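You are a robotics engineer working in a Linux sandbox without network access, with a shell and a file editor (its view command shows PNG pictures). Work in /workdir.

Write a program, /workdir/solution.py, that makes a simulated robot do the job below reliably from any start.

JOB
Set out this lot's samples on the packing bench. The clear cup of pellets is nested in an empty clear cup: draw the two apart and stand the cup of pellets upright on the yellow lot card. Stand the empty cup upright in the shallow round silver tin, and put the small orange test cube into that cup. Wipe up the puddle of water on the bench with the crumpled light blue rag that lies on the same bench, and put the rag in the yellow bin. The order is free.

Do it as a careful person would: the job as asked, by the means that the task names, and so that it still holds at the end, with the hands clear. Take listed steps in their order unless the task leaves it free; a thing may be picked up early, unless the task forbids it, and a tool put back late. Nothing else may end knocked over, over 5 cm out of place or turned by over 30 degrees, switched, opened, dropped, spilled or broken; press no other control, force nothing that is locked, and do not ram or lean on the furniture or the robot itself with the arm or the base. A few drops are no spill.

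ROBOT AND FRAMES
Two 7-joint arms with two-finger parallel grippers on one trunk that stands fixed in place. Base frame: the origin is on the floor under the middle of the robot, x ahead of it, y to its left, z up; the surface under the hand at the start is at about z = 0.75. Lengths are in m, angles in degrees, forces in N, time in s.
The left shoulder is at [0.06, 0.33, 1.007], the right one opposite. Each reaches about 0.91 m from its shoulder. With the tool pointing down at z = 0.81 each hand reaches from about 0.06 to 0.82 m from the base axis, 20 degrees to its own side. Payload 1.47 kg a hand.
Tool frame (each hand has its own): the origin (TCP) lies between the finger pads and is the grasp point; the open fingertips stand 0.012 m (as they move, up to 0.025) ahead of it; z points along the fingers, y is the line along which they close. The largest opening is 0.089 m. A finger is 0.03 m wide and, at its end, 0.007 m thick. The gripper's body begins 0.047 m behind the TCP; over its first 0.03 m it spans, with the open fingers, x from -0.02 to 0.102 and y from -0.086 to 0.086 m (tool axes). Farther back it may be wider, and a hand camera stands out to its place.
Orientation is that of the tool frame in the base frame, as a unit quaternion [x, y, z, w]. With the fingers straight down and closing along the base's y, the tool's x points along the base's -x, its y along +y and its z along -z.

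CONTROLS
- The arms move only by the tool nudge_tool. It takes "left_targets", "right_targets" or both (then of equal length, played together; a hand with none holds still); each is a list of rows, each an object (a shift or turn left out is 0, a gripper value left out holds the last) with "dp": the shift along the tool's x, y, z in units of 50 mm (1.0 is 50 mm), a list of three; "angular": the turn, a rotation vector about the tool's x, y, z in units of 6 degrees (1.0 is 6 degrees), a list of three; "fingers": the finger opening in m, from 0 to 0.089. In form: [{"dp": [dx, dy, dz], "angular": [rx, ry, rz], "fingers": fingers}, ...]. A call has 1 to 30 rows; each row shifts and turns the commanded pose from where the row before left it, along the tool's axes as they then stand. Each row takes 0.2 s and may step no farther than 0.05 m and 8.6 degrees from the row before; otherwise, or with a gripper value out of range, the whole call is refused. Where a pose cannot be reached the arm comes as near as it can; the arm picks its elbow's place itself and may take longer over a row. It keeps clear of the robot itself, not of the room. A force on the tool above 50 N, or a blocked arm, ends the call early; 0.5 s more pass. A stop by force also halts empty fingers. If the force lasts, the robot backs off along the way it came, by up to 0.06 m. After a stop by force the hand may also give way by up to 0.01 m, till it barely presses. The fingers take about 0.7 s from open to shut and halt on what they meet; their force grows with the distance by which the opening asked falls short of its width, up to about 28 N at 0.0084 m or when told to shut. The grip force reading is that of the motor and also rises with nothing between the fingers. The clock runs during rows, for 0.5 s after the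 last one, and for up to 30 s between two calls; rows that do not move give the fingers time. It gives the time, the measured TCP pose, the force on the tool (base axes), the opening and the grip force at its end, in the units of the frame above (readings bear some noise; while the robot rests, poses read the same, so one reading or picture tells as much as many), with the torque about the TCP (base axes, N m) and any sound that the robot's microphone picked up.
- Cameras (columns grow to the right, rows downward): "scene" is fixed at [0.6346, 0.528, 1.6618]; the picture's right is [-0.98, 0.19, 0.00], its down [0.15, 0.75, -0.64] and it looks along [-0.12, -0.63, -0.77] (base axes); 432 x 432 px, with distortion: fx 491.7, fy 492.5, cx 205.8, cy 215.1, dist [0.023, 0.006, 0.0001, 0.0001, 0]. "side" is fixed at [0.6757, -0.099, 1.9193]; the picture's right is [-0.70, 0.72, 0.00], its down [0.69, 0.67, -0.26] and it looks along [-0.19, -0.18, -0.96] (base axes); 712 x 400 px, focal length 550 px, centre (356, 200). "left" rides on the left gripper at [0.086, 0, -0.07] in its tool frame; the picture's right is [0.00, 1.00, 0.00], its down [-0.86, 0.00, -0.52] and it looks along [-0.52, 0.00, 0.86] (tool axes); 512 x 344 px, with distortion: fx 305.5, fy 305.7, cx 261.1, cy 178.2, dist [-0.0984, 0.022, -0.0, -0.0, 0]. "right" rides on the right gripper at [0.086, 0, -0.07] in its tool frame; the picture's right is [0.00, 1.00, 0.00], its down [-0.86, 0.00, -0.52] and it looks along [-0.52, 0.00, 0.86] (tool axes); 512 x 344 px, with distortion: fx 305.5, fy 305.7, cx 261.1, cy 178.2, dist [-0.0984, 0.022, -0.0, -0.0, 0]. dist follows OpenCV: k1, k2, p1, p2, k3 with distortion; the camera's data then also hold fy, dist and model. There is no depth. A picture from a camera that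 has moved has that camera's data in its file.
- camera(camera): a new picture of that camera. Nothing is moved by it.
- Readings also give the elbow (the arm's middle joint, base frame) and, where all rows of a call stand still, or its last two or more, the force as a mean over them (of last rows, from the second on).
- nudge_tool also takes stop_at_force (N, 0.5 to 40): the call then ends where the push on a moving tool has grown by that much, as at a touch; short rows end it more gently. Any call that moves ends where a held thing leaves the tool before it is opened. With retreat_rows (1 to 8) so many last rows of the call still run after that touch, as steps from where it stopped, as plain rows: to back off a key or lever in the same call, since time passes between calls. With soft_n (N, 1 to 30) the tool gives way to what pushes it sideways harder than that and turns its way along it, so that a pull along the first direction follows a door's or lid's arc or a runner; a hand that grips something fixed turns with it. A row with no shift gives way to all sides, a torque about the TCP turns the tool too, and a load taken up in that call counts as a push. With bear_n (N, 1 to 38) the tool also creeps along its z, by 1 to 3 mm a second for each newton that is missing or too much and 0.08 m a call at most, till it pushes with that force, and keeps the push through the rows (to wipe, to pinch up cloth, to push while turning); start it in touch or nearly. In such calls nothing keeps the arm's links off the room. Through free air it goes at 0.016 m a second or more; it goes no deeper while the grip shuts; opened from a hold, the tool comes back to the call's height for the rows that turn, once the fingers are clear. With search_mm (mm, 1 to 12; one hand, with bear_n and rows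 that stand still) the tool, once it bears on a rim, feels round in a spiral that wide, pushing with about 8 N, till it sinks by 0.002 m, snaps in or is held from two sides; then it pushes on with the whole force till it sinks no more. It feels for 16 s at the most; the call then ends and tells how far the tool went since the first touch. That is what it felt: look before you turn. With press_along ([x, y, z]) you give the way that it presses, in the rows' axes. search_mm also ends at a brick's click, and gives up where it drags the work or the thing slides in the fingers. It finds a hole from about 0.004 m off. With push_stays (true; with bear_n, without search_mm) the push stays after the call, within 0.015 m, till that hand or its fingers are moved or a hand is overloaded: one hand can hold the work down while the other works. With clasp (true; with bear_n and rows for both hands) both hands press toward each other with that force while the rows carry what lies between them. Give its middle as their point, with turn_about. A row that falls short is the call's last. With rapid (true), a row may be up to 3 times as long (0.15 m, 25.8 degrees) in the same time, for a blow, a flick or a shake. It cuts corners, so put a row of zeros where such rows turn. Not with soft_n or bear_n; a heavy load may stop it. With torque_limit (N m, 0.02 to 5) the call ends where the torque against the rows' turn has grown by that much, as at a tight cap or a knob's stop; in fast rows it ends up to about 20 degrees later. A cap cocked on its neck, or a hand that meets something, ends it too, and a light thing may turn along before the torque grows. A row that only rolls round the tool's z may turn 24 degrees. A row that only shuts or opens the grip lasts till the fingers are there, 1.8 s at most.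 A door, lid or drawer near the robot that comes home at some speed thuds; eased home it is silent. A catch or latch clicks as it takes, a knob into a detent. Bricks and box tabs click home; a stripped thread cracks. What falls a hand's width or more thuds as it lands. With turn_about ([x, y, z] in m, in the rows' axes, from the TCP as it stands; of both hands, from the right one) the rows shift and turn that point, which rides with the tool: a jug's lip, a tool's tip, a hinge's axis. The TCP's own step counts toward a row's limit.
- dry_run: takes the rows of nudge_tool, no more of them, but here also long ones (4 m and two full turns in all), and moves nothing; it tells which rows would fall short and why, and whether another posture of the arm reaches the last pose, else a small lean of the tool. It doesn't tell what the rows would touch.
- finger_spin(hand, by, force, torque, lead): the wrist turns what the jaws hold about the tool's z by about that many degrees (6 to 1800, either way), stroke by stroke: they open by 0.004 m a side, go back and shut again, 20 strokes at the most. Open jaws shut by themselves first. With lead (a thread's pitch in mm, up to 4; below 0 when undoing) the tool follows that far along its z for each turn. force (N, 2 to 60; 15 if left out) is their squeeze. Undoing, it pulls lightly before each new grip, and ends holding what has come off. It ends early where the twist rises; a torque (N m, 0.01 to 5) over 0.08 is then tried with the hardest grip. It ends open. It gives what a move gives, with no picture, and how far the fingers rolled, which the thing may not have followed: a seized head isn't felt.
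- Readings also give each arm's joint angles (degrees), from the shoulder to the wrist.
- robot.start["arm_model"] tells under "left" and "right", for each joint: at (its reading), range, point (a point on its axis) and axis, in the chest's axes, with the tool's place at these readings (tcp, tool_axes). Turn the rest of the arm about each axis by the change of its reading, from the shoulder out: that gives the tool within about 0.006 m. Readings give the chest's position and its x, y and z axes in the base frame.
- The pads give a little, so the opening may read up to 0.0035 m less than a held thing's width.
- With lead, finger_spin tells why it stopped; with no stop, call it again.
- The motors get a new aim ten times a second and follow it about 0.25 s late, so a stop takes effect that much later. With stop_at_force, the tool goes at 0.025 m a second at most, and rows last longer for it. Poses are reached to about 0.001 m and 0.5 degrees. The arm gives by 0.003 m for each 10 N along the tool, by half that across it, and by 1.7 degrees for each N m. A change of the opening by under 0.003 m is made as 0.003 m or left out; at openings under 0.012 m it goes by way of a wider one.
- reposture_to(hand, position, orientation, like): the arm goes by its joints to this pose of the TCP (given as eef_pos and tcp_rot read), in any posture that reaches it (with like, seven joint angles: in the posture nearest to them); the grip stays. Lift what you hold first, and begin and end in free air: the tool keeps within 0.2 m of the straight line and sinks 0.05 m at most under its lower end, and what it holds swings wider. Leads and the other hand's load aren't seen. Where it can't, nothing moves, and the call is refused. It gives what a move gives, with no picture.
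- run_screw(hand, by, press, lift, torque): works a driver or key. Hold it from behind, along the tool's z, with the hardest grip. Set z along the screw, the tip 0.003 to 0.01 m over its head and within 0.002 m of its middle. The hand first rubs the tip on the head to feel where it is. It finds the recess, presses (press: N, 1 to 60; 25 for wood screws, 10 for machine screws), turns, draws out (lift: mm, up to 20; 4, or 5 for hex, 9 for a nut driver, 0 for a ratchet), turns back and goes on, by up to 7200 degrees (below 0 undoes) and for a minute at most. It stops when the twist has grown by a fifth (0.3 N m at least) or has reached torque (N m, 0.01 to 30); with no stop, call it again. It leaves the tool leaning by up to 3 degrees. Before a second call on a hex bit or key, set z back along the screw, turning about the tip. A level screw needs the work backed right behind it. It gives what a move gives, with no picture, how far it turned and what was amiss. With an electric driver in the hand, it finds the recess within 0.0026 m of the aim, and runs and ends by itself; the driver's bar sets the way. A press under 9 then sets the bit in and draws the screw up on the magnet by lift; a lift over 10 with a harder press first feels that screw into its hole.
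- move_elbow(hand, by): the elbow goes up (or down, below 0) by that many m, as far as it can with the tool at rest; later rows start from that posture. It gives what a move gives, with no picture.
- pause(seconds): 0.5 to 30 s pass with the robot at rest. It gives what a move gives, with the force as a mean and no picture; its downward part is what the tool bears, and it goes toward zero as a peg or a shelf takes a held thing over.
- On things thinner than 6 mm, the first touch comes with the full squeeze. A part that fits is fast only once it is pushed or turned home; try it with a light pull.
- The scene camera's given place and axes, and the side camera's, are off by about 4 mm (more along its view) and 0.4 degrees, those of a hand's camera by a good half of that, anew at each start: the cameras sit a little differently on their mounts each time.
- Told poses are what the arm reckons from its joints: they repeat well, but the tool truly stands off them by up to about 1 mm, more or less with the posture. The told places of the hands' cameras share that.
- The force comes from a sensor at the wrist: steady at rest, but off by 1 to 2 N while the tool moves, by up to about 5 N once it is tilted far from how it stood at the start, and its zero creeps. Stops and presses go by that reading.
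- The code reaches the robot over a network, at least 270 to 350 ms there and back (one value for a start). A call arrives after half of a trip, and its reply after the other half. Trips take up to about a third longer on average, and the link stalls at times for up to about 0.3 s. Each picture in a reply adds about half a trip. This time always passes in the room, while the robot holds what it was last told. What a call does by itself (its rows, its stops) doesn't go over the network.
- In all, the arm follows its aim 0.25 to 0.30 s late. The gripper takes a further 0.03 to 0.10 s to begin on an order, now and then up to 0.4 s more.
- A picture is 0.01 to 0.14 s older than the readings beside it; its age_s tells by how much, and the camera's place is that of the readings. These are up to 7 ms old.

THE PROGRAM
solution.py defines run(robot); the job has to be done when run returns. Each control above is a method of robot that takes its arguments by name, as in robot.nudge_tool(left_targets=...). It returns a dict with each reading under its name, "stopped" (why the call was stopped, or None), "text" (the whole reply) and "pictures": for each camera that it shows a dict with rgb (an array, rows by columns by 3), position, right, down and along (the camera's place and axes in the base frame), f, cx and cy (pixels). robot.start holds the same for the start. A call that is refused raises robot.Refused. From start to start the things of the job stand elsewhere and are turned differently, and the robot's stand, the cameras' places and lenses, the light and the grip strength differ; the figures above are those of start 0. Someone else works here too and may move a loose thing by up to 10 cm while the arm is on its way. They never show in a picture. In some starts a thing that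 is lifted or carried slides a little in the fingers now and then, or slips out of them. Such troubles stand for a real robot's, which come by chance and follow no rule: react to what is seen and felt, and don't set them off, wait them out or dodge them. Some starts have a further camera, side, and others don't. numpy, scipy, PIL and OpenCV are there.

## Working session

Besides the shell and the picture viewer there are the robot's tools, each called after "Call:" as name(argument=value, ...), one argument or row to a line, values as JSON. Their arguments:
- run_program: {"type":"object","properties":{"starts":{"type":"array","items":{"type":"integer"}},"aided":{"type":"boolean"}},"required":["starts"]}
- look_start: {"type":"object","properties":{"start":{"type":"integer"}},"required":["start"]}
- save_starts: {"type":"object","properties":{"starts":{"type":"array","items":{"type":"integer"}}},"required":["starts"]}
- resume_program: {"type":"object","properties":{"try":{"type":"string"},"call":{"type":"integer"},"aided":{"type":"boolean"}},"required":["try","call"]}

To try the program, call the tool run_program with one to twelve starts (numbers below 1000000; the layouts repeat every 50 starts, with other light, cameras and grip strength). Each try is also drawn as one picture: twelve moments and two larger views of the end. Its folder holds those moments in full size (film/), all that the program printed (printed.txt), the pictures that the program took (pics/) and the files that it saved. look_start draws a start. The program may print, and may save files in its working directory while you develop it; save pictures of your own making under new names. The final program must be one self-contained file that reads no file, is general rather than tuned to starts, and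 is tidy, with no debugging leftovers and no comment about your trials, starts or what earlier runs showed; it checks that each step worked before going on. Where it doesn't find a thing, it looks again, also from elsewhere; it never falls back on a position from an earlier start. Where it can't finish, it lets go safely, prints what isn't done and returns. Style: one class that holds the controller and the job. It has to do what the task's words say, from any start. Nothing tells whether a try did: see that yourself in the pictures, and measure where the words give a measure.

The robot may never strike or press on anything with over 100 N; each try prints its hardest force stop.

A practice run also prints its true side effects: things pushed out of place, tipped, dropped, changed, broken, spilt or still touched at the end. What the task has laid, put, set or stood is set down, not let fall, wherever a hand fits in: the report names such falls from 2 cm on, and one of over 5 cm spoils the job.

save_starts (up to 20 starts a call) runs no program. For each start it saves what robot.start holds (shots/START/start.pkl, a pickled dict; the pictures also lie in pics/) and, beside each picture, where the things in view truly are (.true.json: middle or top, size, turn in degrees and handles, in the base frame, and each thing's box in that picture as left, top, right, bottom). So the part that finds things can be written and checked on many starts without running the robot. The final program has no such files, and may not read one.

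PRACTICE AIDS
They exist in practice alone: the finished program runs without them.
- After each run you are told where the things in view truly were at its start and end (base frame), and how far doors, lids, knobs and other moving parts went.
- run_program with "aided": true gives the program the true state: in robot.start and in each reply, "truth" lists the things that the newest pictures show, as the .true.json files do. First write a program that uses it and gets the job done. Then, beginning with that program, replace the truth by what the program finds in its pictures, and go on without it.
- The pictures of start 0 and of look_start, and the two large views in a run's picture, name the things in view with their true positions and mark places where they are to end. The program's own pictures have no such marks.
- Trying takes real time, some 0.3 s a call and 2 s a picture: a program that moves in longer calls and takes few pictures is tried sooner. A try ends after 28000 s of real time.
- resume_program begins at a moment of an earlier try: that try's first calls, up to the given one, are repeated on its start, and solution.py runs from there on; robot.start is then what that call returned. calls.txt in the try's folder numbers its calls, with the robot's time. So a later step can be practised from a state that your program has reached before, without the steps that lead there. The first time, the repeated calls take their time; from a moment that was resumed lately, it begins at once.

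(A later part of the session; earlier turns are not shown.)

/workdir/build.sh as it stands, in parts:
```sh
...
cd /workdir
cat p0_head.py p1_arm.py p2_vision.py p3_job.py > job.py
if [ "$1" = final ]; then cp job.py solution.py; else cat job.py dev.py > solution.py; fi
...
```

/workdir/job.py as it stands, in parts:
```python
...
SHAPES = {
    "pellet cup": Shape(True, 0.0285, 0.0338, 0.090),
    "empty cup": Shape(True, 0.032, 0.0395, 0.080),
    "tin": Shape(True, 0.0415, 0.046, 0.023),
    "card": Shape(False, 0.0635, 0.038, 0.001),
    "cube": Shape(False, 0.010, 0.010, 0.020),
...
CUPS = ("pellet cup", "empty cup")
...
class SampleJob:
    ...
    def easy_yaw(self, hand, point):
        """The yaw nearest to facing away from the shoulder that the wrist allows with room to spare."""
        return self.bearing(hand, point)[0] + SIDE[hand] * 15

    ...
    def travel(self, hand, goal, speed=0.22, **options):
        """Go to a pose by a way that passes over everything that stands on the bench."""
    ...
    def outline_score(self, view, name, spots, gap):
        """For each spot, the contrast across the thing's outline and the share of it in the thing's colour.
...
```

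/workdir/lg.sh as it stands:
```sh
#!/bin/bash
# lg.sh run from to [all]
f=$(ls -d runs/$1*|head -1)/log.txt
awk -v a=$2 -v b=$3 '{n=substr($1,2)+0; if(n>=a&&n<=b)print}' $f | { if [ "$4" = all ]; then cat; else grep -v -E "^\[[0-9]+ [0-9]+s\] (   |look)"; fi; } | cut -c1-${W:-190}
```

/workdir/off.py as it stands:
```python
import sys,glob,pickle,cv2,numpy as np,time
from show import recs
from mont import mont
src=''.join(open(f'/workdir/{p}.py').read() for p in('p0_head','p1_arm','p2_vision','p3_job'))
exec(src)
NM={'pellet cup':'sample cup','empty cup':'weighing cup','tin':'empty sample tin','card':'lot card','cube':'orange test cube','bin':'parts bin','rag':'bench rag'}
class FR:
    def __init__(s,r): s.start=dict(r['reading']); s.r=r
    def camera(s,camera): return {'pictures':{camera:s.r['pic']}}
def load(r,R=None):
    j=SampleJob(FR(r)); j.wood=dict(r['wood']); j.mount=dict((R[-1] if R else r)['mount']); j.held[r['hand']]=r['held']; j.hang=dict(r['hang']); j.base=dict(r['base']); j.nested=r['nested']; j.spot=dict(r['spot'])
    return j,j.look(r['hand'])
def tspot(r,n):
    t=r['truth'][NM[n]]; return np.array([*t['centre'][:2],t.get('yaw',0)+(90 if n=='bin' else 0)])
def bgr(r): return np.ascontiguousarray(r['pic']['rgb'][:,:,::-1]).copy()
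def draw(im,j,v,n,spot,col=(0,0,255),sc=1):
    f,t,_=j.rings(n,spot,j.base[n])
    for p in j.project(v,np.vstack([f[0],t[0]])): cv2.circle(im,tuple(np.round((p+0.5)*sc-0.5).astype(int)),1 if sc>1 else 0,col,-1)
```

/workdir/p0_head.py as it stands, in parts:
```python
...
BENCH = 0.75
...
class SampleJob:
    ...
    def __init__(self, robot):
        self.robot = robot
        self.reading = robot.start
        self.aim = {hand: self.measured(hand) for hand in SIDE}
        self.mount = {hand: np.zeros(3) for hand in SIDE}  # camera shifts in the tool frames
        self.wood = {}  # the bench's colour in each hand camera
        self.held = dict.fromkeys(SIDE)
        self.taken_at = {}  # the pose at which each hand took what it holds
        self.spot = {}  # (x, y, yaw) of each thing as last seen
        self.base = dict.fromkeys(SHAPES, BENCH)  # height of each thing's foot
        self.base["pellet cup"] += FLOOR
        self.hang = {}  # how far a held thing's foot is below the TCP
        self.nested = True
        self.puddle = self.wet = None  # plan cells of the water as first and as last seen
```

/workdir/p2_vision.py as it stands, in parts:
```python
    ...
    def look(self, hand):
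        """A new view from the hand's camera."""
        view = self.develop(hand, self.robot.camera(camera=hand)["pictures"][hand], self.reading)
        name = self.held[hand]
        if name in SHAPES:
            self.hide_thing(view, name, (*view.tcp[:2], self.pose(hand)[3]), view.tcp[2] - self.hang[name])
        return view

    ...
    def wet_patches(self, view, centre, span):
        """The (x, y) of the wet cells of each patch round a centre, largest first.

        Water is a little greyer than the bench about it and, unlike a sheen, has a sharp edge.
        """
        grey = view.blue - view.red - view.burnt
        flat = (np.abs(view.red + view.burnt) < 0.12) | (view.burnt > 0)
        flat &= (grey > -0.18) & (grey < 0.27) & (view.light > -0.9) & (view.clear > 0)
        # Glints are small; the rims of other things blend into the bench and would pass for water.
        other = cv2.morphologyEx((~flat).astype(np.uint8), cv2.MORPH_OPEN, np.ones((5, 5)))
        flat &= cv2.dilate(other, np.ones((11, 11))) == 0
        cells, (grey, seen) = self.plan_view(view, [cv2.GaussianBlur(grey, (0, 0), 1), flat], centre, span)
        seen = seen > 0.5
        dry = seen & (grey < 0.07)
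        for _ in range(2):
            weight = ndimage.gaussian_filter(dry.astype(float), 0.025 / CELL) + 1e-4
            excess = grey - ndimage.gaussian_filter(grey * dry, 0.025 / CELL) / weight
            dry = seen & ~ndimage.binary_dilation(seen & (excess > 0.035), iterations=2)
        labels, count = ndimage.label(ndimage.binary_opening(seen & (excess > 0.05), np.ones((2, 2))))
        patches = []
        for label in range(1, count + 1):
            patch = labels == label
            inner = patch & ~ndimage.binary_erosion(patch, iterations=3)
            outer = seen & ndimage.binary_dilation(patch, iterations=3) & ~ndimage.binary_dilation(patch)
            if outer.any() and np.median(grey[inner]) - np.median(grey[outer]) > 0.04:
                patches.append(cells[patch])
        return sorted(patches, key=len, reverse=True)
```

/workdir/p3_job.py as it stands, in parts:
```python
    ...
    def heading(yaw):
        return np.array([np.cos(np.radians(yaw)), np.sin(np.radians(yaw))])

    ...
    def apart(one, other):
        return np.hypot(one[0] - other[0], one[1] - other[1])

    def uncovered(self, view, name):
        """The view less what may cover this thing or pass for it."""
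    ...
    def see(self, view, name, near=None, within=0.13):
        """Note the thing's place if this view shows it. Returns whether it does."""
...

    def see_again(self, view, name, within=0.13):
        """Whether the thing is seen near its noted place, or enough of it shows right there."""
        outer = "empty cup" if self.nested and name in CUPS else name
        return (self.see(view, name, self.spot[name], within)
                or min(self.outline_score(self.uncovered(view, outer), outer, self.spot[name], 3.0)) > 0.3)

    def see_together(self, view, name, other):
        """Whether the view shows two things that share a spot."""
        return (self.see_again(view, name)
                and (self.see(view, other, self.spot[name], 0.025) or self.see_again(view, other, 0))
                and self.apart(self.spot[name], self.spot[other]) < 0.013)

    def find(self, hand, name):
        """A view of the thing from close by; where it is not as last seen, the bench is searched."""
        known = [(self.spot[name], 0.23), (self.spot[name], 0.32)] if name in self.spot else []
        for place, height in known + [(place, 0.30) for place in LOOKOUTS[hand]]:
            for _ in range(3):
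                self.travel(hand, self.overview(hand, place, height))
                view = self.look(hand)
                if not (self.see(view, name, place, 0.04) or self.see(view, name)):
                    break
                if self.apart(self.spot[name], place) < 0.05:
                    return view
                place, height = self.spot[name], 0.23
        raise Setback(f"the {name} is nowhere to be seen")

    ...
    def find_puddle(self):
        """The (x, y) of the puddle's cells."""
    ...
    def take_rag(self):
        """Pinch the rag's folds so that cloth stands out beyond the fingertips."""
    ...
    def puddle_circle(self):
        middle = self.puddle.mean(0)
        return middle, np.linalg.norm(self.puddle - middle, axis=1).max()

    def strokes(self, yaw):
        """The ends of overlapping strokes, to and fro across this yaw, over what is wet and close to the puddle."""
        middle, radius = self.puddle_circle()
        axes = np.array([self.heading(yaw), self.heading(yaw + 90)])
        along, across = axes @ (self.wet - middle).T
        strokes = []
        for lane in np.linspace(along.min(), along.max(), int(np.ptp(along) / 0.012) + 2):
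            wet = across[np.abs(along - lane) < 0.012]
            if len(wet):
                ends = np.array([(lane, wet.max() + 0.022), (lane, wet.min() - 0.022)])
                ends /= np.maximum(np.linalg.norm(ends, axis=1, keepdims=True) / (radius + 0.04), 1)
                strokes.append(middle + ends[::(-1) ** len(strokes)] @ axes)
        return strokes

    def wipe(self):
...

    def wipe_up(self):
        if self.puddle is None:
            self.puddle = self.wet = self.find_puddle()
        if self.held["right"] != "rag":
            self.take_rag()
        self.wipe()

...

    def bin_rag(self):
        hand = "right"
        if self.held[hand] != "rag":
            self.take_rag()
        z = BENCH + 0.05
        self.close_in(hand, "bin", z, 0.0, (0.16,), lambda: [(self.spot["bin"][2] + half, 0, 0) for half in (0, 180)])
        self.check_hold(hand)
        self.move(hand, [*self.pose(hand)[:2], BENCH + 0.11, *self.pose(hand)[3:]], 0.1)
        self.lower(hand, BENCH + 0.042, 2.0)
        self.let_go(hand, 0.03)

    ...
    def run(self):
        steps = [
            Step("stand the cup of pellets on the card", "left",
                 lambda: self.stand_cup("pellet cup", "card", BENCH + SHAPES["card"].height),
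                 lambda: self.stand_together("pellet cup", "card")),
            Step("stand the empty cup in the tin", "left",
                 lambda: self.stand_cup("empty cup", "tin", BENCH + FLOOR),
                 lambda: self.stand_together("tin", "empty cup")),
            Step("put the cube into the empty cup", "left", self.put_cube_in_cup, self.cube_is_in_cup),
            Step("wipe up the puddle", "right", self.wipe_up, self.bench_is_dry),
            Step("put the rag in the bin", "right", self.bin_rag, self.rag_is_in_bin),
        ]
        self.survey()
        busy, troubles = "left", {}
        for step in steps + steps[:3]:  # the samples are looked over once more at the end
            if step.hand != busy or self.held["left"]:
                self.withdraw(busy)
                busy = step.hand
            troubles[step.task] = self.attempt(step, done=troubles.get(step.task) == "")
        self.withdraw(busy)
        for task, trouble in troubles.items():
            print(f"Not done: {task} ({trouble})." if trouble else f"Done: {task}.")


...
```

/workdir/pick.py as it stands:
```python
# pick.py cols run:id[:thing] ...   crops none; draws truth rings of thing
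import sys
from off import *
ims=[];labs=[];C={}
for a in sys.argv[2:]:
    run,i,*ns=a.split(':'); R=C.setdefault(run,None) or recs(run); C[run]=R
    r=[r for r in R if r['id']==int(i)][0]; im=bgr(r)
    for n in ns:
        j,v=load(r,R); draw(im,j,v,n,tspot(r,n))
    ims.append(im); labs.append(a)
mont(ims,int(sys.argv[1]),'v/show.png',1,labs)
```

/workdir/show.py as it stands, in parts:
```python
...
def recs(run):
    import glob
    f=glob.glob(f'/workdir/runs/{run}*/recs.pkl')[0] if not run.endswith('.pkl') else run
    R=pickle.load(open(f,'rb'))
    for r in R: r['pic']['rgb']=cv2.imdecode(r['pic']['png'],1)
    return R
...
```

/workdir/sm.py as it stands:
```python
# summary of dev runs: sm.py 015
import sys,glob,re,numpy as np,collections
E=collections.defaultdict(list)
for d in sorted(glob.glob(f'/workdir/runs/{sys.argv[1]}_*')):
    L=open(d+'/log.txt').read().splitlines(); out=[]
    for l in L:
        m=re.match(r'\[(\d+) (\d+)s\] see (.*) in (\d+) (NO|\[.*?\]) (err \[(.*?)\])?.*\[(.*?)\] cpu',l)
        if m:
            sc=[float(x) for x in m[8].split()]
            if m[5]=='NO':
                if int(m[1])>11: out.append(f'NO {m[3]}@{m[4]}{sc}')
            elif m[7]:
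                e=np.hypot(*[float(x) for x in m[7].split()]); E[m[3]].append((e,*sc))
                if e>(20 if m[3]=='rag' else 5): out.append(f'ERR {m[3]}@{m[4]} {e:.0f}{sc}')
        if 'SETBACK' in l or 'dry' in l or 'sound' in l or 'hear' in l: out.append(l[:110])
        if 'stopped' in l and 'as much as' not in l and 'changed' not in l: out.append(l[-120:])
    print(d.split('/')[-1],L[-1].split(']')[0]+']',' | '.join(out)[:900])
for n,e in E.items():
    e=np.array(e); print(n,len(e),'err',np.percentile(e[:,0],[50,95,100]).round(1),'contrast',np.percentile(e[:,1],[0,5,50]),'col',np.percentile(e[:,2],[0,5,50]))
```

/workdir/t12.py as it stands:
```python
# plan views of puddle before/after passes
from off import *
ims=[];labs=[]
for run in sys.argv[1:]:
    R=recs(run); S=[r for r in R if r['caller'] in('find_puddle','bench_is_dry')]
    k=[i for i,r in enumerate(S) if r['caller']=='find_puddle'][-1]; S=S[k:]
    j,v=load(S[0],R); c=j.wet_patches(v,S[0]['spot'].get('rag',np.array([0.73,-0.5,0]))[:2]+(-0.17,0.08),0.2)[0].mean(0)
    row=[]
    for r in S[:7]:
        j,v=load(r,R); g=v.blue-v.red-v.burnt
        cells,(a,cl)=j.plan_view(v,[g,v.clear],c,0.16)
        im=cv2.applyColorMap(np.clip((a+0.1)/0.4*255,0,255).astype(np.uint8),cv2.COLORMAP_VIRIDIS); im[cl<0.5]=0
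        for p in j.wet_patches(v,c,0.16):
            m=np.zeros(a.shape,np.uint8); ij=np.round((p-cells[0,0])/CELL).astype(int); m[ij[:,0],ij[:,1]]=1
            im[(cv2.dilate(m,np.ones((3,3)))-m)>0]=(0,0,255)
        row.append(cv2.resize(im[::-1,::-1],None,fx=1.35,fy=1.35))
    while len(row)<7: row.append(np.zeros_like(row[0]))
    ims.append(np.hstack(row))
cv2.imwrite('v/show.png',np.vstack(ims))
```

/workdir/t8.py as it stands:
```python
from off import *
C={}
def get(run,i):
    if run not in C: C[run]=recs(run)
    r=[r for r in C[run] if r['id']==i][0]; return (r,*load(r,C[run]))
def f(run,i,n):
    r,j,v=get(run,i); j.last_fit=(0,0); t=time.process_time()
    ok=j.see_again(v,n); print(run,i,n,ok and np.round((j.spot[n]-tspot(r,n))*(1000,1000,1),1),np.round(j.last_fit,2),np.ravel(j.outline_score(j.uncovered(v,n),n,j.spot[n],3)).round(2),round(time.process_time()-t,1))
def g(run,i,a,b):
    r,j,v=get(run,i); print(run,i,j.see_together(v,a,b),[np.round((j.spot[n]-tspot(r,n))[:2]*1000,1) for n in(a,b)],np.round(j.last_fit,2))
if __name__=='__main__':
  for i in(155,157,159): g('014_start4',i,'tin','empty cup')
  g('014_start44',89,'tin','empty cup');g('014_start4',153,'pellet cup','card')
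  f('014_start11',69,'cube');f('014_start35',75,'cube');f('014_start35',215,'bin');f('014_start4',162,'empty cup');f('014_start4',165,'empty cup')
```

Call:
run_program(
  starts=[11,15,44,52,49,18,19,20],
  aided=true,
)

```text
start 11: the program ran to its end; ended at 277 s after 142 calls; force stops 0; side effects: none; picture: runs/016_start11/film.png
truly, at the start (base frame, m): sample cup middle [0.4, -0.08, 0.799], turned -90.0 degrees; lot card middle [0.329, 0.045, 0.75], turned 82.0 degrees; weighing cup middle [0.4, -0.08, 0.79], turned -90.0 degrees; empty sample tin middle [0.345, 0.217, 0.761], turned -180.0 degrees; orange test cube middle [0.419, 0.223, 0.76], turned 122.0 degrees; bench rag middle [0.748, -0.479, 0.759], its own corners [[0.711, -0.428, 0.751], [0.692, -0.504, 0.751], [0.793, -0.516, 0.751], [0.804, -0.476, 0.752]], 33% lying open; parts bin middle [0.298, -0.246, 0.787], turned -138.0 degrees; desiccant carton middle [0.45, -0.655, 0.842], turned -93.0 degrees; desiccant sachet middle [0.55, -0.2, 0.753]; desiccant sachet middle [0.55, -0.13, 0.753]; desiccant sachet middle [0.64, -0.2, 0.753]
truly, at the end (base frame, m): sample cup middle [0.329, 0.043, 0.796], turned -75.0 degrees; lot card middle [0.329, 0.045, 0.75], turned 82.0 degrees; weighing cup middle [0.346, 0.215, 0.794], turned -60.0 degrees; empty sample tin middle [0.345, 0.217, 0.761], turned -180.0 degrees; orange test cube middle [0.342, 0.216, 0.768], turned -92.0 degrees; bench rag middle [0.309, -0.245, 0.772], its own corners [[0.322, -0.203, 0.754], [0.283, -0.214, 0.754], [0.339, -0.276, 0.755], [0.333, -0.236, 0.772]], 30% lying open; parts bin middle [0.299, -0.246, 0.787], turned -138.0 degrees; desiccant carton middle [0.45, -0.655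, 0.842], turned -93.0 degrees; code scanner scan button middle [0.55, 0.54, 0.829], slid to -0.0 (shut 0.0, open 0.005); mailer box middle [0.625, 0.33, 0.783], turned -90.0 degrees
truly, parts that move: code scanner scan button slides from 0 (shut) to 5 (open) mm: -0 at the start, -0 to -0 on the way, -0 at the end; mailer box lid turns from 0 (shut) to 150 (open) degrees: 115 at the start, 110 to 115 on the way, 115 at the end; mailer box tuck flap turns from 90 (shut) to 0 (open) degrees: -0 at the start, -0 to -0 on the way, -0 at the end; mailer box lid turns from 0 (shut) to 150 (open) degrees: 110 at the start, 110 to 110 on the way, 110 at the end; mailer box lid turns from 0 (shut) to 150 (open) degrees: 110.3 at the start, 110.3 to 110.3 on the way, 110.3 at the end
Done: stand the cup of pellets on the card.
Done: stand the empty cup in the tin.
Done: put the cube into the empty cup.
Done: wipe up the puddle.
Done: put the rag in the bin.

start 15: the program ran to its end; ended at 330 s after 158 calls; force stops 0; side effects: none; picture: runs/016_start15/film.png
truly, at the start (base frame, m): sample cup middle [0.4, -0.13, 0.799], turned -90.0 degrees; lot card middle [0.399, 0.024, 0.75], turned 74.0 degrees; weighing cup middle [0.4, -0.13, 0.79], turned -90.0 degrees; empty sample tin middle [0.302, 0.168, 0.761], turned 167.0 degrees; orange test cube middle [0.305, 0.061, 0.76], turned 119.0 degrees; bench rag middle [0.748, -0.529, 0.759], its own corners [[0.711, -0.478, 0.751], [0.692, -0.554, 0.751], [0.794, -0.566, 0.751], [0.804, -0.526, 0.752]], 33% lying open; parts bin middle [0.399, -0.276, 0.787], turned -122.0 degrees; desiccant sachet middle [0.55, -0.25, 0.753]; bagged spool middle [0.61, -0.01, 0.781], turned -70.0 degrees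; desiccant sachet middle [0.55, -0.18, 0.753]; desiccant carton middle [0.45, -0.705, 0.842], turned -93.0 degrees; desiccant sachet middle [0.64, -0.25, 0.753]; desiccant sachet middle [0.64, -0.18, 0.753]
truly, at the end (base frame, m): sample cup middle [0.399, 0.023, 0.796], turned -75.0 degrees; lot card middle [0.399, 0.024, 0.75], turned 74.0 degrees; weighing cup middle [0.303, 0.167, 0.794], turned -63.0 degrees; empty sample tin middle [0.302, 0.168, 0.761], turned 167.0 degrees; orange test cube middle [0.305, 0.169, 0.768], turned -18.0 degrees; bench rag middle [0.409, -0.274, 0.767], its own corners [[0.363, -0.249, 0.762], [0.406, -0.273, 0.754], [0.428, -0.315, 0.754], [0.45, -0.292, 0.78]], 26% lying open; parts bin middle [0.399, -0.276, 0.787], turned -122.0 degrees; desiccant carton middle [0.45, -0.705, 0.842], turned -93.0 degrees; mailer box middle [0.625, 0.28, 0.783], turned -90.0 degrees; desiccant sachet middle [0.55, -0.25, 0.753]
truly, parts that move: mailer box lid turns from 0 (shut) to 150 (open) degrees: 115 at the start, 110 to 115 on the way, 110 at the end; code scanner scan button slides from 0 (shut) to 5 (open) mm: -0 at the start, -0 to -0 on the way, -0 at the end; mailer box lid turns from 0 (shut) to 150 (open) degrees: 110 at the start, 110 to 110 on the way, 110 at the end; mailer box lid turns from 0 (shut) to 150 (open) degrees: 110.3 at the start, 110.3 to 110.3 on the way, 110.3 at the end
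[121 242s] SETBACK it does not look done
Done: stand the cup of pellets on the card.
Done: stand the empty cup in the tin.
Done: put the cube into the empty cup.
Done: wipe up the puddle.
Done: put the rag in the bin.

start 44: the program ran to its end; ended at 314 s after 157 calls; force stops 0; side effects: none; picture: runs/016_start44/film.png
truly, at the start (base frame, m): sample cup middle [0.45, -0.13, 0.799], turned -90.0 degrees; lot card middle [0.39, 0.024, 0.75], turned -133.0 degrees; weighing cup middle [0.45, -0.13, 0.79], turned -90.0 degrees; empty sample tin middle [0.394, 0.205, 0.761], turned -147.0 degrees; orange test cube middle [0.488, -0.043, 0.76], turned -118.0 degrees; bench rag middle [0.798, -0.529, 0.759], its own corners [[0.761, -0.478, 0.751], [0.742, -0.554, 0.751], [0.843, -0.566, 0.751], [0.854, -0.526, 0.752]], 33% lying open; parts bin middle [0.433, -0.279, 0.787], turned -171.0 degrees; bagged spool middle [0.66, -0.01, 0.781], turned -70.0 degrees; desiccant sachet middle [0.6, -0.25, 0.753]; desiccant sachet middle [0.6, -0.18, 0.753]
truly, at the end (base frame, m): sample cup middle [0.39, 0.022, 0.796], turned -86.0 degrees; lot card middle [0.39, 0.024, 0.75], turned -133.0 degrees; weighing cup middle [0.392, 0.203, 0.794], turned -66.0 degrees; empty sample tin middle [0.394, 0.205, 0.761], turned -147.0 degrees; orange test cube middle [0.396, 0.217, 0.768], turned 165.0 degrees; bench rag middle [0.432, -0.286, 0.766], its own corners [[0.465, -0.291, 0.754], [0.41, -0.246, 0.754], [0.439, -0.322, 0.754], [0.459, -0.321, 0.754]], 31% lying open; parts bin middle [0.432, -0.279, 0.787], turned -171.0 degrees; desiccant carton middle [0.5, -0.705, 0.842], turned -93.0 degrees
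truly, parts that move: mailer box lid turns from 0 (shut) to 150 (open) degrees: 115 at the start, 110 to 115 on the way, 115 at the end; code scanner scan button slides from 0 (shut) to 5 (open) mm: -0 at the start, -0 to -0 on the way, -0 at the end; mailer box lid turns from 0 (shut) to 150 (open) degrees: 110.3 at the start, 110.3 to 110.3 on the way, 110.3 at the end; mailer box lid turns from 0 (shut) to 150 (open) degrees: 110 at the start, 110 to 110 on the way, 110 at the end
[76 136s] SETBACK the empty cup is not to be seen in the tin
[121 232s] SETBACK it does not look done
Done: stand the cup of pellets on the card.
Done: stand the empty cup in the tin.
Done: put the cube into the empty cup.
Done: wipe up the puddle.
Done: put the rag in the bin.

start 52: the program ran to its end; ended at 269 s after 148 calls; force stops 0; side effects: none; picture: runs/016_start52/film.png
truly, at the start (base frame, m): sample cup middle [0.35, -0.03, 0.799], turned -90.0 degrees; lot card middle [0.333, 0.234, 0.75], turned 85.0 degrees; weighing cup middle [0.35, -0.03, 0.79], turned -90.0 degrees; empty sample tin middle [0.354, 0.393, 0.761], turned 95.0 degrees; orange test cube middle [0.254, 0.271, 0.76], turned -177.0 degrees; bench rag middle [0.698, -0.429, 0.759], its own corners [[0.661, -0.378, 0.751], [0.642, -0.454, 0.751], [0.744, -0.466, 0.751], [0.754, -0.426, 0.752]], 33% lying open; parts bin middle [0.392, -0.153, 0.787], turned -5.0 degrees; desiccant sachet middle [0.5, -0.15, 0.753]; desiccant sachet middle [0.5, -0.08, 0.753]; desiccant sachet middle [0.59, -0.15, 0.753]; bagged spool middle [0.56, 0.09, 0.781], turned -70.0 degrees; desiccant sachet middle [0.59, -0.08, 0.753]; desiccant carton middle [0.4, -0.605, 0.842], turned -93.0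 degrees
truly, at the end (base frame, m): sample cup middle [0.334, 0.233, 0.796], turned -48.0 degrees; lot card middle [0.333, 0.234, 0.75], turned 85.0 degrees; weighing cup middle [0.357, 0.39, 0.794], turned -105.0 degrees; empty sample tin middle [0.354, 0.393, 0.761], turned 95.0 degrees; orange test cube middle [0.359, 0.39, 0.768], turned -150.0 degrees; bench rag middle [0.397, -0.15, 0.769], its own corners [[0.402, -0.12, 0.754], [0.388, -0.119, 0.754], [0.374, -0.181, 0.756], [0.439, -0.168, 0.754]], 27% lying open; parts bin middle [0.394, -0.153, 0.787], turned -5.0 degrees; desiccant carton middle [0.4, -0.605, 0.842], turned -93.0 degrees; mailer box middle [0.575, 0.38, 0.783], turned -90.0 degrees; mailer box middle [0.725, -0.651, 1.113], turned -90.0 degrees; mailer box middle [0.725, -0.647, 1.179], turned -90.0 degrees; mailer box lid middle [0.723, 0.38, 0.918], turned to 115.0 degrees (shut 0.0, open 150.0); mailer box middle [0.725, -0.662, 1.047], turned -90.0 degrees; mailer box tuck flap middle [0.785, 0.38, 1.037], turned to -0.0 degrees (shut 90.0, open 0.0); mailer box middle [0.725, -0.668, 0.981], turned -90.0 degrees
truly, parts that move: mailer box lid turns from 0 (shut) to 150 (open) degrees: 115 at the start, 110 to 115 on the way, 115 at the end; mailer box tuck flap turns from 90 (shut) to 0 (open) degrees: -0 at the start, -0 to -0 on the way, -0 at the end; code scanner scan button slides from 0 (shut) to 5 (open) mm: -0 at the start, -0 to -0 on the way, -0 at the end; code scanner power switch turns from 0 (shut) to 50 (open) degrees: 50 at the start, 50 to 50 on the way, 50 at the end; mailer box lid turns from 0 (shut) to 150 (open) degrees: 110 at the start, 110 to 110 on the way, 110 at the end; mailer box lid turns from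 0 (shut) to 150 (open) degrees: 110.3 at the start, 110.3 to 110.3 on the way, 110.3 at the end
Done: stand the cup of pellets on the card.
Done: stand the empty cup in the tin.
Done: put the cube into the empty cup.
Done: wipe up the puddle.
Done: put the rag in the bin.

start 49: the program ran to its end; ended at 317 s after 162 calls; force stops 0; side effects: none; picture: runs/016_start49/film.png
truly, at the start (base frame, m): sample cup middle [0.45, -0.13, 0.799], turned -90.0 degrees; lot card middle [0.435, 0.007, 0.75], turned 101.0 degrees; weighing cup middle [0.45, -0.13, 0.79], turned -90.0 degrees; empty sample tin middle [0.379, 0.342, 0.761], turned 159.0 degrees; orange test cube middle [0.38, -0.159, 0.76], turned 35.0 degrees; bench rag middle [0.798, -0.529, 0.759], its own corners [[0.761, -0.478, 0.751], [0.742, -0.554, 0.751], [0.843, -0.566, 0.751], [0.854, -0.526, 0.752]], 33% lying open; parts bin middle [0.351, -0.295, 0.787], turned -99.0 degrees; bagged spool middle [0.66, -0.01, 0.781], turned -70.0 degrees; desiccant sachet middle [0.6, -0.18, 0.753]; desiccant sachet middle [0.6, -0.25, 0.753]
truly, at the end (base frame, m): sample cup middle [0.435, 0.005, 0.796], turned -84.0 degrees; lot card middle [0.435, 0.007, 0.75], turned 101.0 degrees; weighing cup middle [0.38, 0.341, 0.794], turned -45.0 degrees; empty sample tin middle [0.379, 0.342, 0.761], turned 159.0 degrees; orange test cube middle [0.379, 0.342, 0.768], turned 14.0 degrees; bench rag middle [0.353, -0.303, 0.769], its own corners [[0.303, -0.283, 0.754], [0.315, -0.29, 0.754], [0.401, -0.287, 0.754], [0.397, -0.281, 0.766]], 32% lying open; parts bin middle [0.351, -0.296, 0.787], turned -99.0 degrees; code scanner scan button middle [0.6, 0.49, 0.829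], slid to -0.0 (shut 0.0, open 0.005); desiccant carton middle [0.5, -0.705, 0.842], turned -93.0 degrees
truly, parts that move: code scanner scan button slides from 0 (shut) to 5 (open) mm: -0 at the start, -0 to -0 on the way, -0 at the end; mailer box lid turns from 0 (shut) to 150 (open) degrees: 115 at the start, 110 to 115 on the way, 115 at the end; mailer box lid turns from 0 (shut) to 150 (open) degrees: 110.3 at the start, 110.3 to 110.3 on the way, 110.3 at the end; mailer box lid turns from 0 (shut) to 150 (open) degrees: 110 at the start, 110 to 110 on the way, 110 at the end
[116 222s] SETBACK it does not look done
[131 256s] SETBACK it does not look done
Done: stand the cup of pellets on the card.
Done: stand the empty cup in the tin.
Done: put the cube into the empty cup.
Done: wipe up the puddle.
Done: put the rag in the bin.

start 18: the program ran to its end; ended at 296 s after 153 calls; force stops 0; side effects: none; picture: runs/016_start18/film.png
truly, at the start (base frame, m): sample cup middle [0.4, -0.08, 0.799], turned -90.0 degrees; lot card middle [0.412, 0.054, 0.75], turned -102.0 degrees; weighing cup middle [0.4, -0.08, 0.79], turned -90.0 degrees; empty sample tin middle [0.447, 0.4, 0.761], turned -66.0 degrees; orange test cube middle [0.334, 0.145, 0.76], turned -159.0 degrees; bench rag middle [0.748, -0.479, 0.759], its own corners [[0.711, -0.428, 0.751], [0.692, -0.504, 0.751], [0.793, -0.516, 0.751], [0.804, -0.476, 0.752]], 33% lying open; parts bin middle [0.34, -0.233, 0.787], turned -16.0 degrees; desiccant sachet middle [0.55, -0.2, 0.753]; desiccant sachet middle [0.55, -0.13, 0.753]; desiccant sachet middle [0.64, -0.2, 0.753]; bagged spool middle [0.61, 0.04, 0.781], turned -70.0 degrees; desiccant sachet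 middle [0.64, -0.13, 0.753]
truly, at the end (base frame, m): sample cup middle [0.412, 0.053, 0.796], turned -75.0 degrees; lot card middle [0.412, 0.054, 0.75], turned -101.0 degrees; weighing cup middle [0.447, 0.4, 0.794], turned -15.0 degrees; empty sample tin middle [0.447, 0.4, 0.761], turned -66.0 degrees; orange test cube middle [0.446, 0.403, 0.768], turned -154.0 degrees; bench rag middle [0.33, -0.235, 0.767], its own corners [[0.377, -0.229, 0.754], [0.331, -0.208, 0.754], [0.299, -0.255, 0.754], [0.335, -0.265, 0.754]], 34% lying open; parts bin middle [0.34, -0.233, 0.787], turned -16.0 degrees; desiccant carton middle [0.45, -0.655, 0.842], turned -93.0 degrees; code scanner scan button middle [0.55, 0.54, 0.829], slid to -0.0 (shut 0.0, open 0.005); mailer box middle [0.625, 0.33, 0.783], turned -90.0 degrees
truly, parts that move: code scanner scan button slides from 0 (shut) to 5 (open) mm: -0 at the start, -0 to -0 on the way, -0 at the end; mailer box lid turns from 0 (shut) to 150 (open) degrees: 115 at the start, 110 to 115 on the way, 115 at the end; mailer box tuck flap turns from 90 (shut) to 0 (open) degrees: -0 at the start, -0 to -0 on the way, -0 at the end; code scanner power switch turns from 0 (shut) to 50 (open) degrees: 50 at the start, 50 to 50 on the way, 50 at the end; mailer box lid turns from 0 (shut) to 150 (open) degrees: 110 at the start, 110 to 110 on the way, 110 at the end; mailer box lid turns from 0 (shut) to 150 (open) degrees: 110.3 at the start, 110.3 to 110.3 on the way, 110.3 at the end
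[116 213s] SETBACK it does not look done
Done: stand the cup of pellets on the card.
Done: stand the empty cup in the tin.
Done: put the cube into the empty cup.
Done: wipe up the puddle.
Done: put the rag in the bin.

start 19: the program ran to its end; ended at 332 s after 157 calls; force stops 0; side effects: none; picture: runs/016_start19/film.png
truly, at the start (base frame, m): sample cup middle [0.4, -0.13, 0.799], turned -90.0 degrees; lot card middle [0.391, 0.026, 0.75], turned 106.0 degrees; weighing cup middle [0.4, -0.13, 0.79], turned -90.0 degrees; empty sample tin middle [0.302, 0.209, 0.761], turned 179.0 degrees; orange test cube middle [0.482, 0.149, 0.76], turned 148.0 degrees; bench rag middle [0.748, -0.529, 0.759], its own corners [[0.711, -0.478, 0.751], [0.692, -0.554, 0.751], [0.794, -0.566, 0.751], [0.804, -0.526, 0.752]], 33% lying open; parts bin middle [0.361, -0.281, 0.787], turned 21.0 degrees; desiccant sachet middle [0.55, -0.25, 0.753]; desiccant carton middle [0.45, -0.705, 0.842], turned -93.0 degrees; desiccant sachet middle [0.55, -0.18, 0.753]; desiccant sachet middle [0.64, -0.25, 0.753]
truly, at the end (base frame, m): sample cup middle [0.391, 0.026, 0.796], turned -75.0 degrees; lot card middle [0.391, 0.026, 0.75], turned 107.0 degrees; weighing cup middle [0.301, 0.207, 0.794], turned -65.0 degrees; empty sample tin middle [0.302, 0.209, 0.761], turned 179.0 degrees; orange test cube middle [0.302, 0.206, 0.768], turned 73.0 degrees; bench rag middle [0.366, -0.284, 0.768], its own corners [[0.361, -0.245, 0.757], [0.362, -0.249, 0.754], [0.396, -0.323, 0.754], [0.404, -0.313, 0.774]], 26% lying open; parts bin middle [0.361, -0.281, 0.787], turned 21.0 degrees; desiccant carton middle [0.45, -0.705, 0.842], turned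 -93.0 degrees; mailer box middle [0.625, 0.28, 0.783], turned -90.0 degrees; desiccant sachet middle [0.55, -0.25, 0.753]
truly, parts that move: code scanner scan button slides from 0 (shut) to 5 (open) mm: -0 at the start, -0 to -0 on the way, -0 at the end; mailer box lid turns from 0 (shut) to 150 (open) degrees: 115 at the start, 110 to 115 on the way, 110 at the end; mailer box lid turns from 0 (shut) to 150 (open) degrees: 110 at the start, 110 to 110 on the way, 110 at the end; mailer box lid turns from 0 (shut) to 150 (open) degrees: 110.3 at the start, 110.3 to 110.3 on the way, 110.3 at the end
[121 244s] SETBACK it does not look done
Done: stand the cup of pellets on the card.
Done: stand the empty cup in the tin.
Done: put the cube into the empty cup.
Done: wipe up the puddle.
Done: put the rag in the bin.

start 20: the program ran to its end; ended at 337 s after 158 calls; force stops 0; side effects: none; picture: runs/016_start20/film.png
truly, at the start (base frame, m): sample cup middle [0.45, -0.13, 0.799], turned -90.0 degrees; lot card middle [0.47, 0.05, 0.75], turned -90.0 degrees; weighing cup middle [0.45, -0.13, 0.79], turned -90.0 degrees; empty sample tin middle [0.346, 0.186, 0.761], turned -1.0 degrees; orange test cube middle [0.417, 0.143, 0.76], turned 170.0 degrees; bench rag middle [0.798, -0.529, 0.759], its own corners [[0.761, -0.478, 0.751], [0.742, -0.554, 0.751], [0.843, -0.566, 0.751], [0.854, -0.526, 0.752]], 33% lying open; parts bin middle [0.345, -0.293, 0.787], turned 39.0 degrees; desiccant carton middle [0.5, -0.705, 0.842], turned -93.0 degrees; bagged spool middle [0.66, -0.01, 0.781], turned -70.0 degrees; desiccant sachet middle [0.6, -0.25, 0.753]; desiccant sachet middle [0.6, -0.18, 0.753]; desiccant sachet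 middle [0.69, -0.18, 0.753]; desiccant sachet middle [0.69, -0.25, 0.753]
truly, at the end (base frame, m): sample cup middle [0.47, 0.05, 0.796], turned -75.0 degrees; lot card middle [0.47, 0.05, 0.75], turned -90.0 degrees; weighing cup middle [0.346, 0.185, 0.794], turned -75.0 degrees; empty sample tin middle [0.346, 0.186, 0.761], turned -1.0 degrees; orange test cube middle [0.345, 0.182, 0.768], turned -31.0 degrees; bench rag middle [0.346, -0.287, 0.765], its own corners [[0.326, -0.257, 0.754], [0.309, -0.293, 0.754], [0.373, -0.291, 0.754], [0.367, -0.274, 0.754]], 32% lying open; parts bin middle [0.345, -0.293, 0.787], turned 39.0 degrees; code scanner scan button middle [0.6, 0.49, 0.829], slid to -0.0 (shut 0.0, open 0.005); desiccant carton middle [0.5, -0.705, 0.842], turned -93.0 degrees
truly, parts that move: code scanner scan button slides from 0 (shut) to 5 (open) mm: -0 at the start, -0 to -0 on the way, -0 at the end; mailer box lid turns from 0 (shut) to 150 (open) degrees: 115 at the start, 110 to 115 on the way, 115 at the end; mailer box lid turns from 0 (shut) to 150 (open) degrees: 110.3 at the start, 110.3 to 110.3 on the way, 110.3 at the end; mailer box lid turns from 0 (shut) to 150 (open) degrees: 110 at the start, 110 to 110 on the way, 110 at the end
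[120 249s] SETBACK it does not look done
Done: stand the cup of pellets on the card.
Done: stand the empty cup in the tin.
Done: put the cube into the empty cup.
Done: wipe up the puddle.
Done: put the rag in the bin.
```

```bash
cd /workdir && python3 sm.py 016 | sed -E 's/ \| \[[0-9]+ [0-9]+s\] look right bench_is_dry//g' | cut -c1-500; python3 t12.py 016_start11 016_start52 016_start49 016_start15 016_start44
```

```text
016_start11 [142 277s] NO rag@11[0.0, 0.0]
016_start15 [158 330s] NO rag@11[0.0, 0.0] | NO cube@74[0.58, 0.38] | [121 242s] SETBACK it does not look done
016_start18 [153 296s] NO tin@82[0.54, 0.69] | NO tin@82[0.54, 0.69] | ERR tin@84 7[0.82, 1.0] | [116 213s] SETBACK it does not look done | NO tin@150[0.54, 0.67] | NO tin@150[0.54, 0.67] | ERR tin@152 7[0.81, 1.0]
016_start19 [157 332s] NO rag@11[0.0, 0.0] | [121 244s] SETBACK it does not look done
016_start20 [158 337s] NO rag@11[0.0, 0.0] | [120 249s] SETBACK it does not look done
016_start44 [157 314s] NO empty cup@42[0.52, 0.78] | NO empty cup@76[0.29, 0.64] | NO empty cup@76[0.29, 0.64] | [76 136s] SETBACK the empty cup is not to be seen in the tin | NO empty cup@82[0.38, 0.67] | NO empty cup@82[0.38, 0.67] | [121 232s] SETBACK it does not look done
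016_start49 [162 316s] [114 219s] look right bench_is_dry | [116 222s] SETBACK it does not look done | [131 256s] SETBACK it does not look done
016_start52 [148 269s] NO cube@73[0.0, 0.0] | NO tin@94[0.65, 0.54] | NO tin@94[0.65, 0.54]
tin 91 err [1.5 2.5 7.3] contrast [0.61  0.635 0.78 ] col [0.67  0.765 1.   ]
card 48 err [1.1 2.3 3.6] contrast [0.89 0.9  0.91] col [0.95 1.   1.  ]
cube 31 err [1.3 2.6 3.4] contrast [0.83 0.86 0.95] col [0.64  0.695 0.98 ]
pellet cup 56 err [1.  2.  3.8] contrast [0.72   0.7675 0.94  ] col [0.88 0.9  1.  ]
bin 32 err [1.2 2.6 3.5] contrast [0.91   0.9155 0.95  ] col [0.85   0.9365 1.    ]
rag 24 err [11.1 15.  16.2] contrast [0. 0. 0.] col [0. 0. 0.]
empty cup 57 err [1.3 2.1 2.5] contrast [0.63  0.646 0.9  ] col [0.62 0.67 0.97]
```

View /workdir/v/show.png

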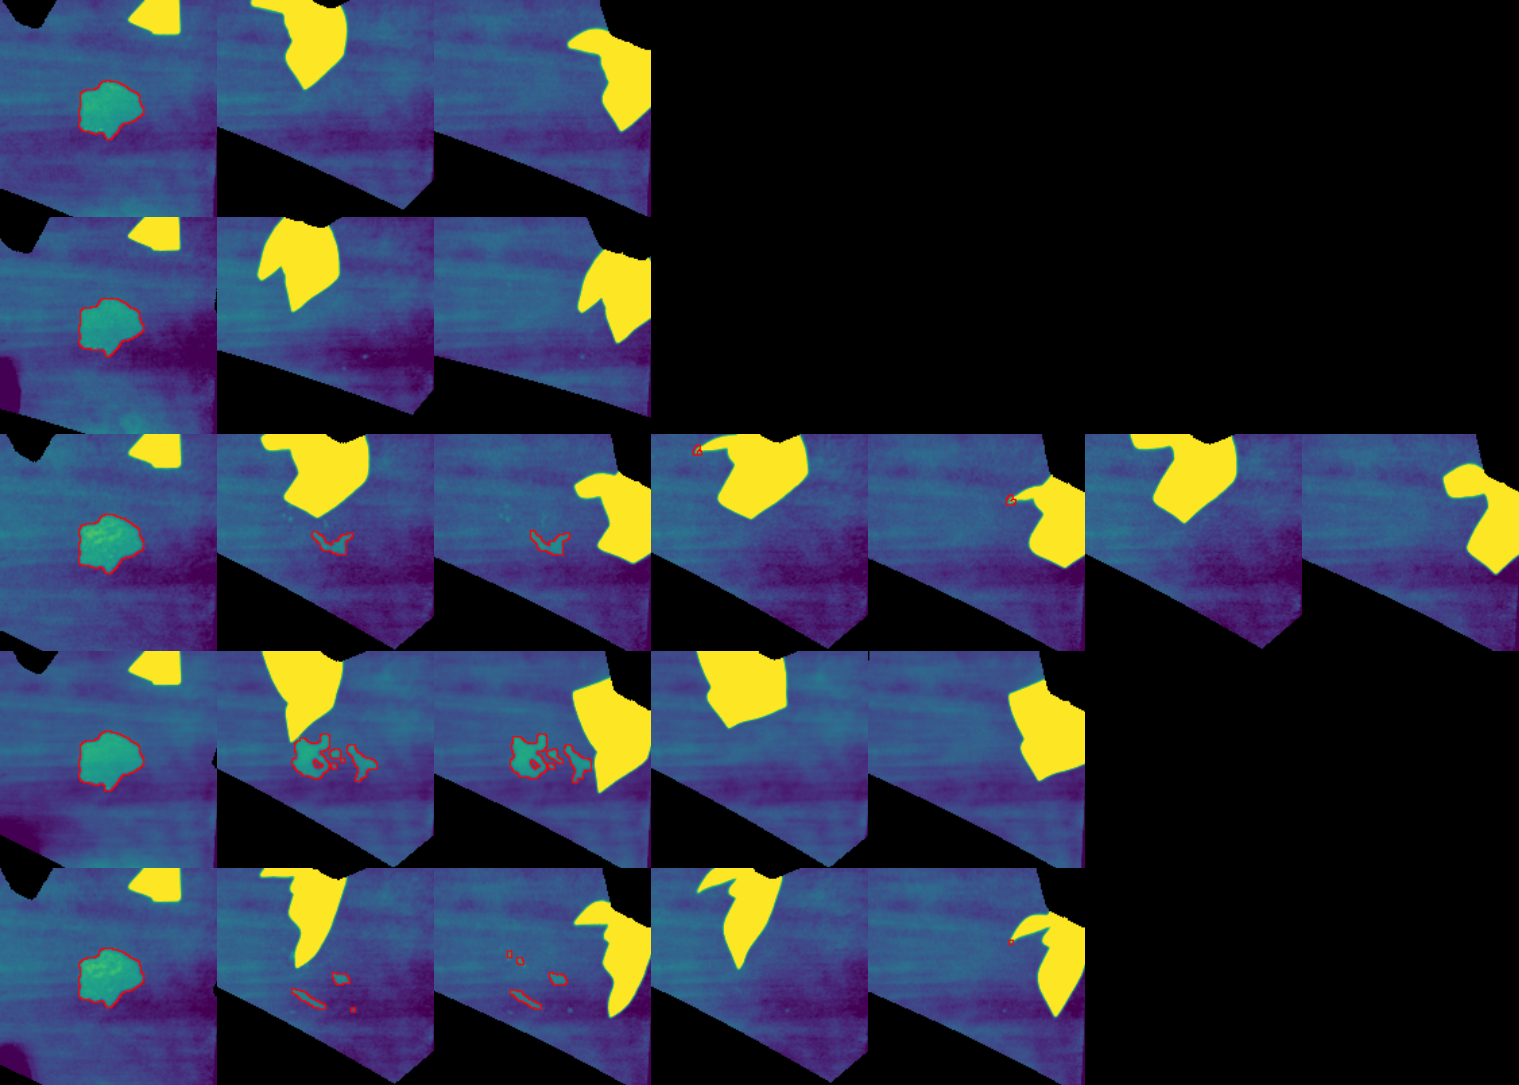

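```bash
cd /workdir && python3 - <<'E'
s=open('p2_vision.py').read()
s=s.replace('''        other = cv2.morphologyEx((~flat).astype(np.uint8), cv2.MORPH_OPEN, np.ones((5, 5)))
        flat &= cv2.dilate(other, np.ones((11, 11))) == 0
''','''        other = ndimage.binary_propagation(ndimage.binary_opening(~flat, np.ones((5, 5))), np.ones((3, 3)), ~flat)
        flat &= ~ndimage.binary_dilation(other, np.ones((11, 11)))
''')
open('p2_vision.py','w').write(s)
s=open('p3_job.py').read()
s=s.replace('''    def strokes(self, yaw):
        """The ends of overlapping strokes, to and fro across this yaw, over what is wet and close to the puddle."""''','''    def strokes(self, yaw):
        """The ends of overlapping strokes, to and fro across this yaw, over the puddle and what was pushed off it."""''')
s=s.replace("axes @ (self.wet - middle).T","axes @ (np.vstack([self.puddle, *self.wet]) - middle).T")
a=s.index("    def wipe_up(self):"); b=s.index("    def bin_rag(self):")
s=s[:a]+'''    def water_left(self):
        """The wet patches near the puddle's place, seen past the held rag from both sides."""
        hand = "right"
        middle, radius = self.puddle_circle()
        yaw = self.easy_yaw(hand, middle)
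        wet = []
        for side in (1, -1):
            place = middle + side * 0.08 * self.heading(yaw + 90)
            self.travel(hand, [*place, BENCH + 0.24, yaw, 0])
            wet += [patch for patch in self.wet_patches(self.look(hand), middle, radius + 0.10)
                    if len(patch) >= 6 and self.apart(patch.mean(0), middle) < radius + 0.06]
        return wet

    def wipe_up(self):
        """Wipe twice: the first pass takes up most of the water and leaves streaks."""
        if self.puddle is None:
            self.puddle = self.find_puddle()
        if self.held["right"] != "rag":
            self.take_rag()
        for _ in range(2):
            self.wipe()
            self.wet = self.water_left()

'''+s[b:]
s=s.replace('self.wipe_up, self.bench_is_dry)','self.wipe_up, lambda: not self.wet)')
open('p3_job.py','w').write(s)
s=open('p0_head.py').read()
s=s.replace("        self.puddle = self.wet = None  # plan cells of the water as first and as last seen\n","        self.puddle = None  # plan cells of the water as first seen\n        self.wet = []  # patches of it that were left after the last wipe\n")
open('p0_head.py','w').write(s)
E
sed -i "s/'find_puddle','bench_is_dry'/'find_puddle','bench_is_dry','water_left'/" t12.py; sed -i "s/or 'dry' in l/or '   dry' in l/" sm.py
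python3 - <<'E'
from t8 import *
for run in('016_start49','016_start44','016_start15'):
    R=recs(run); 
    for r in R:
        if r['caller'] in('find_puddle','bench_is_dry'):
            j,v=load(r,R); c=(0.63,-0.45) if run!='016_start15' else (0.58,-0.45); print(run,r['id'],[len(p) for p in j.wet_patches(v,c,0.15)])
E
python3 pick.py 3 016_start18:82 016_start18:84 016_start18:150 016_start52:94 016_start44:76 016_start52:73
```

```text
016_start49 86 [1378]
016_start49 88 [1372]
016_start49 114 [196]
016_start49 116 [199]
016_start49 129 []
016_start49 131 []
016_start49 141 []
016_start49 143 []
016_start44 91 [1378]
016_start44 93 [1375]
016_start44 119 [89, 65, 4]
016_start44 121 [81, 67, 11, 8]
016_start44 135 []
016_start44 137 []
016_start15 91 [1350]
016_start15 93 [1359]
016_start15 119 [544, 207, 38, 8, 4]
016_start15 121 [561, 205, 48, 12]
016_start15 137 []
016_start15 139 []
```

View /workdir/v/show.png

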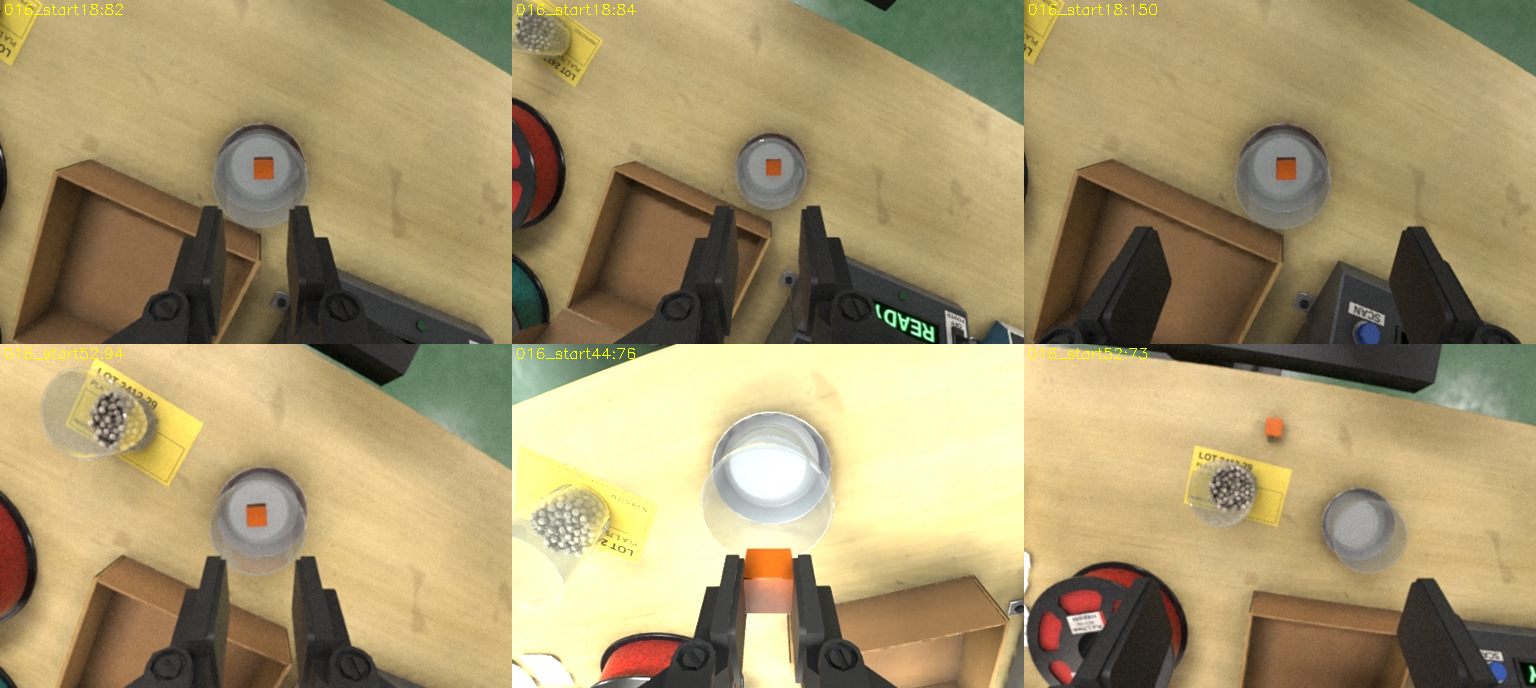

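```bash
cd /workdir && ./lg.sh 016_start52 0 96 | grep -i "cube"; grep -n -i "slid\|slip\|left the\|moved" runs/*/log.txt | cut -c1-200 | head; python3 - <<'E'
s=open('p3_job.py').read()
a=s.index("    def see_again("); b=s.index("    def see_together(")
s=s[:a]+'''    def glimpse(self, view, name):
        """Whether enough of the thing shows right at its noted place, though it may be partly hidden."""
        outer = "empty cup" if self.nested and name in CUPS else name
        return (name in SHAPES and name in self.spot
                and min(self.outline_score(self.uncovered(view, outer), outer, self.spot[name], 3.0)) > 0.3)

    def see_again(self, view, name):
        return self.see(view, name, self.spot[name]) or self.glimpse(view, name)

'''+s[b:]
s=s.replace("or self.see_again(view, other, 0))","or self.glimpse(view, other))")
s=s.replace("if not (self.see(view, name, place, 0.04) or self.see(view, name)):","if not (self.see(view, name, place, 0.04) or self.see(view, name) or self.glimpse(view, name)):")
open('p3_job.py','w').write(s)
E
```

```text
[6 13s] see cube in 3 NO  [0.95 0.38] cpu 0.9
[6 13s] see cube in 5 NO  [0.64 0.07] cpu 0.8
[73 118s] see cube in 73 NO  [0 0] cpu 0.0
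[73 118s] see cube in 73 [0.2535 0.269  3.8   ] err [-0.5 -2. ] yaw 1 [0.95 0.97] cpu 1.0
[75 122s] see cube in 75 [0.2533 0.2698 2.5   ] err [-0.7 -1.2] yaw -0 [0.96 0.99] cpu 0.1
[76 122s] turn cube [2. 0.]
[79 125s] see cube in 79 [0.2535 0.27   3.7   ] err [-0.5 -1. ] yaw 1 [0.95 0.99] cpu 0.2
[81 132s] see cube in 81 [0.2532 0.2702 3.2   ] err [-0.8 -0.8] yaw 0 [0.88 0.64] cpu 0.2
[96 157s] cube in cup True
```

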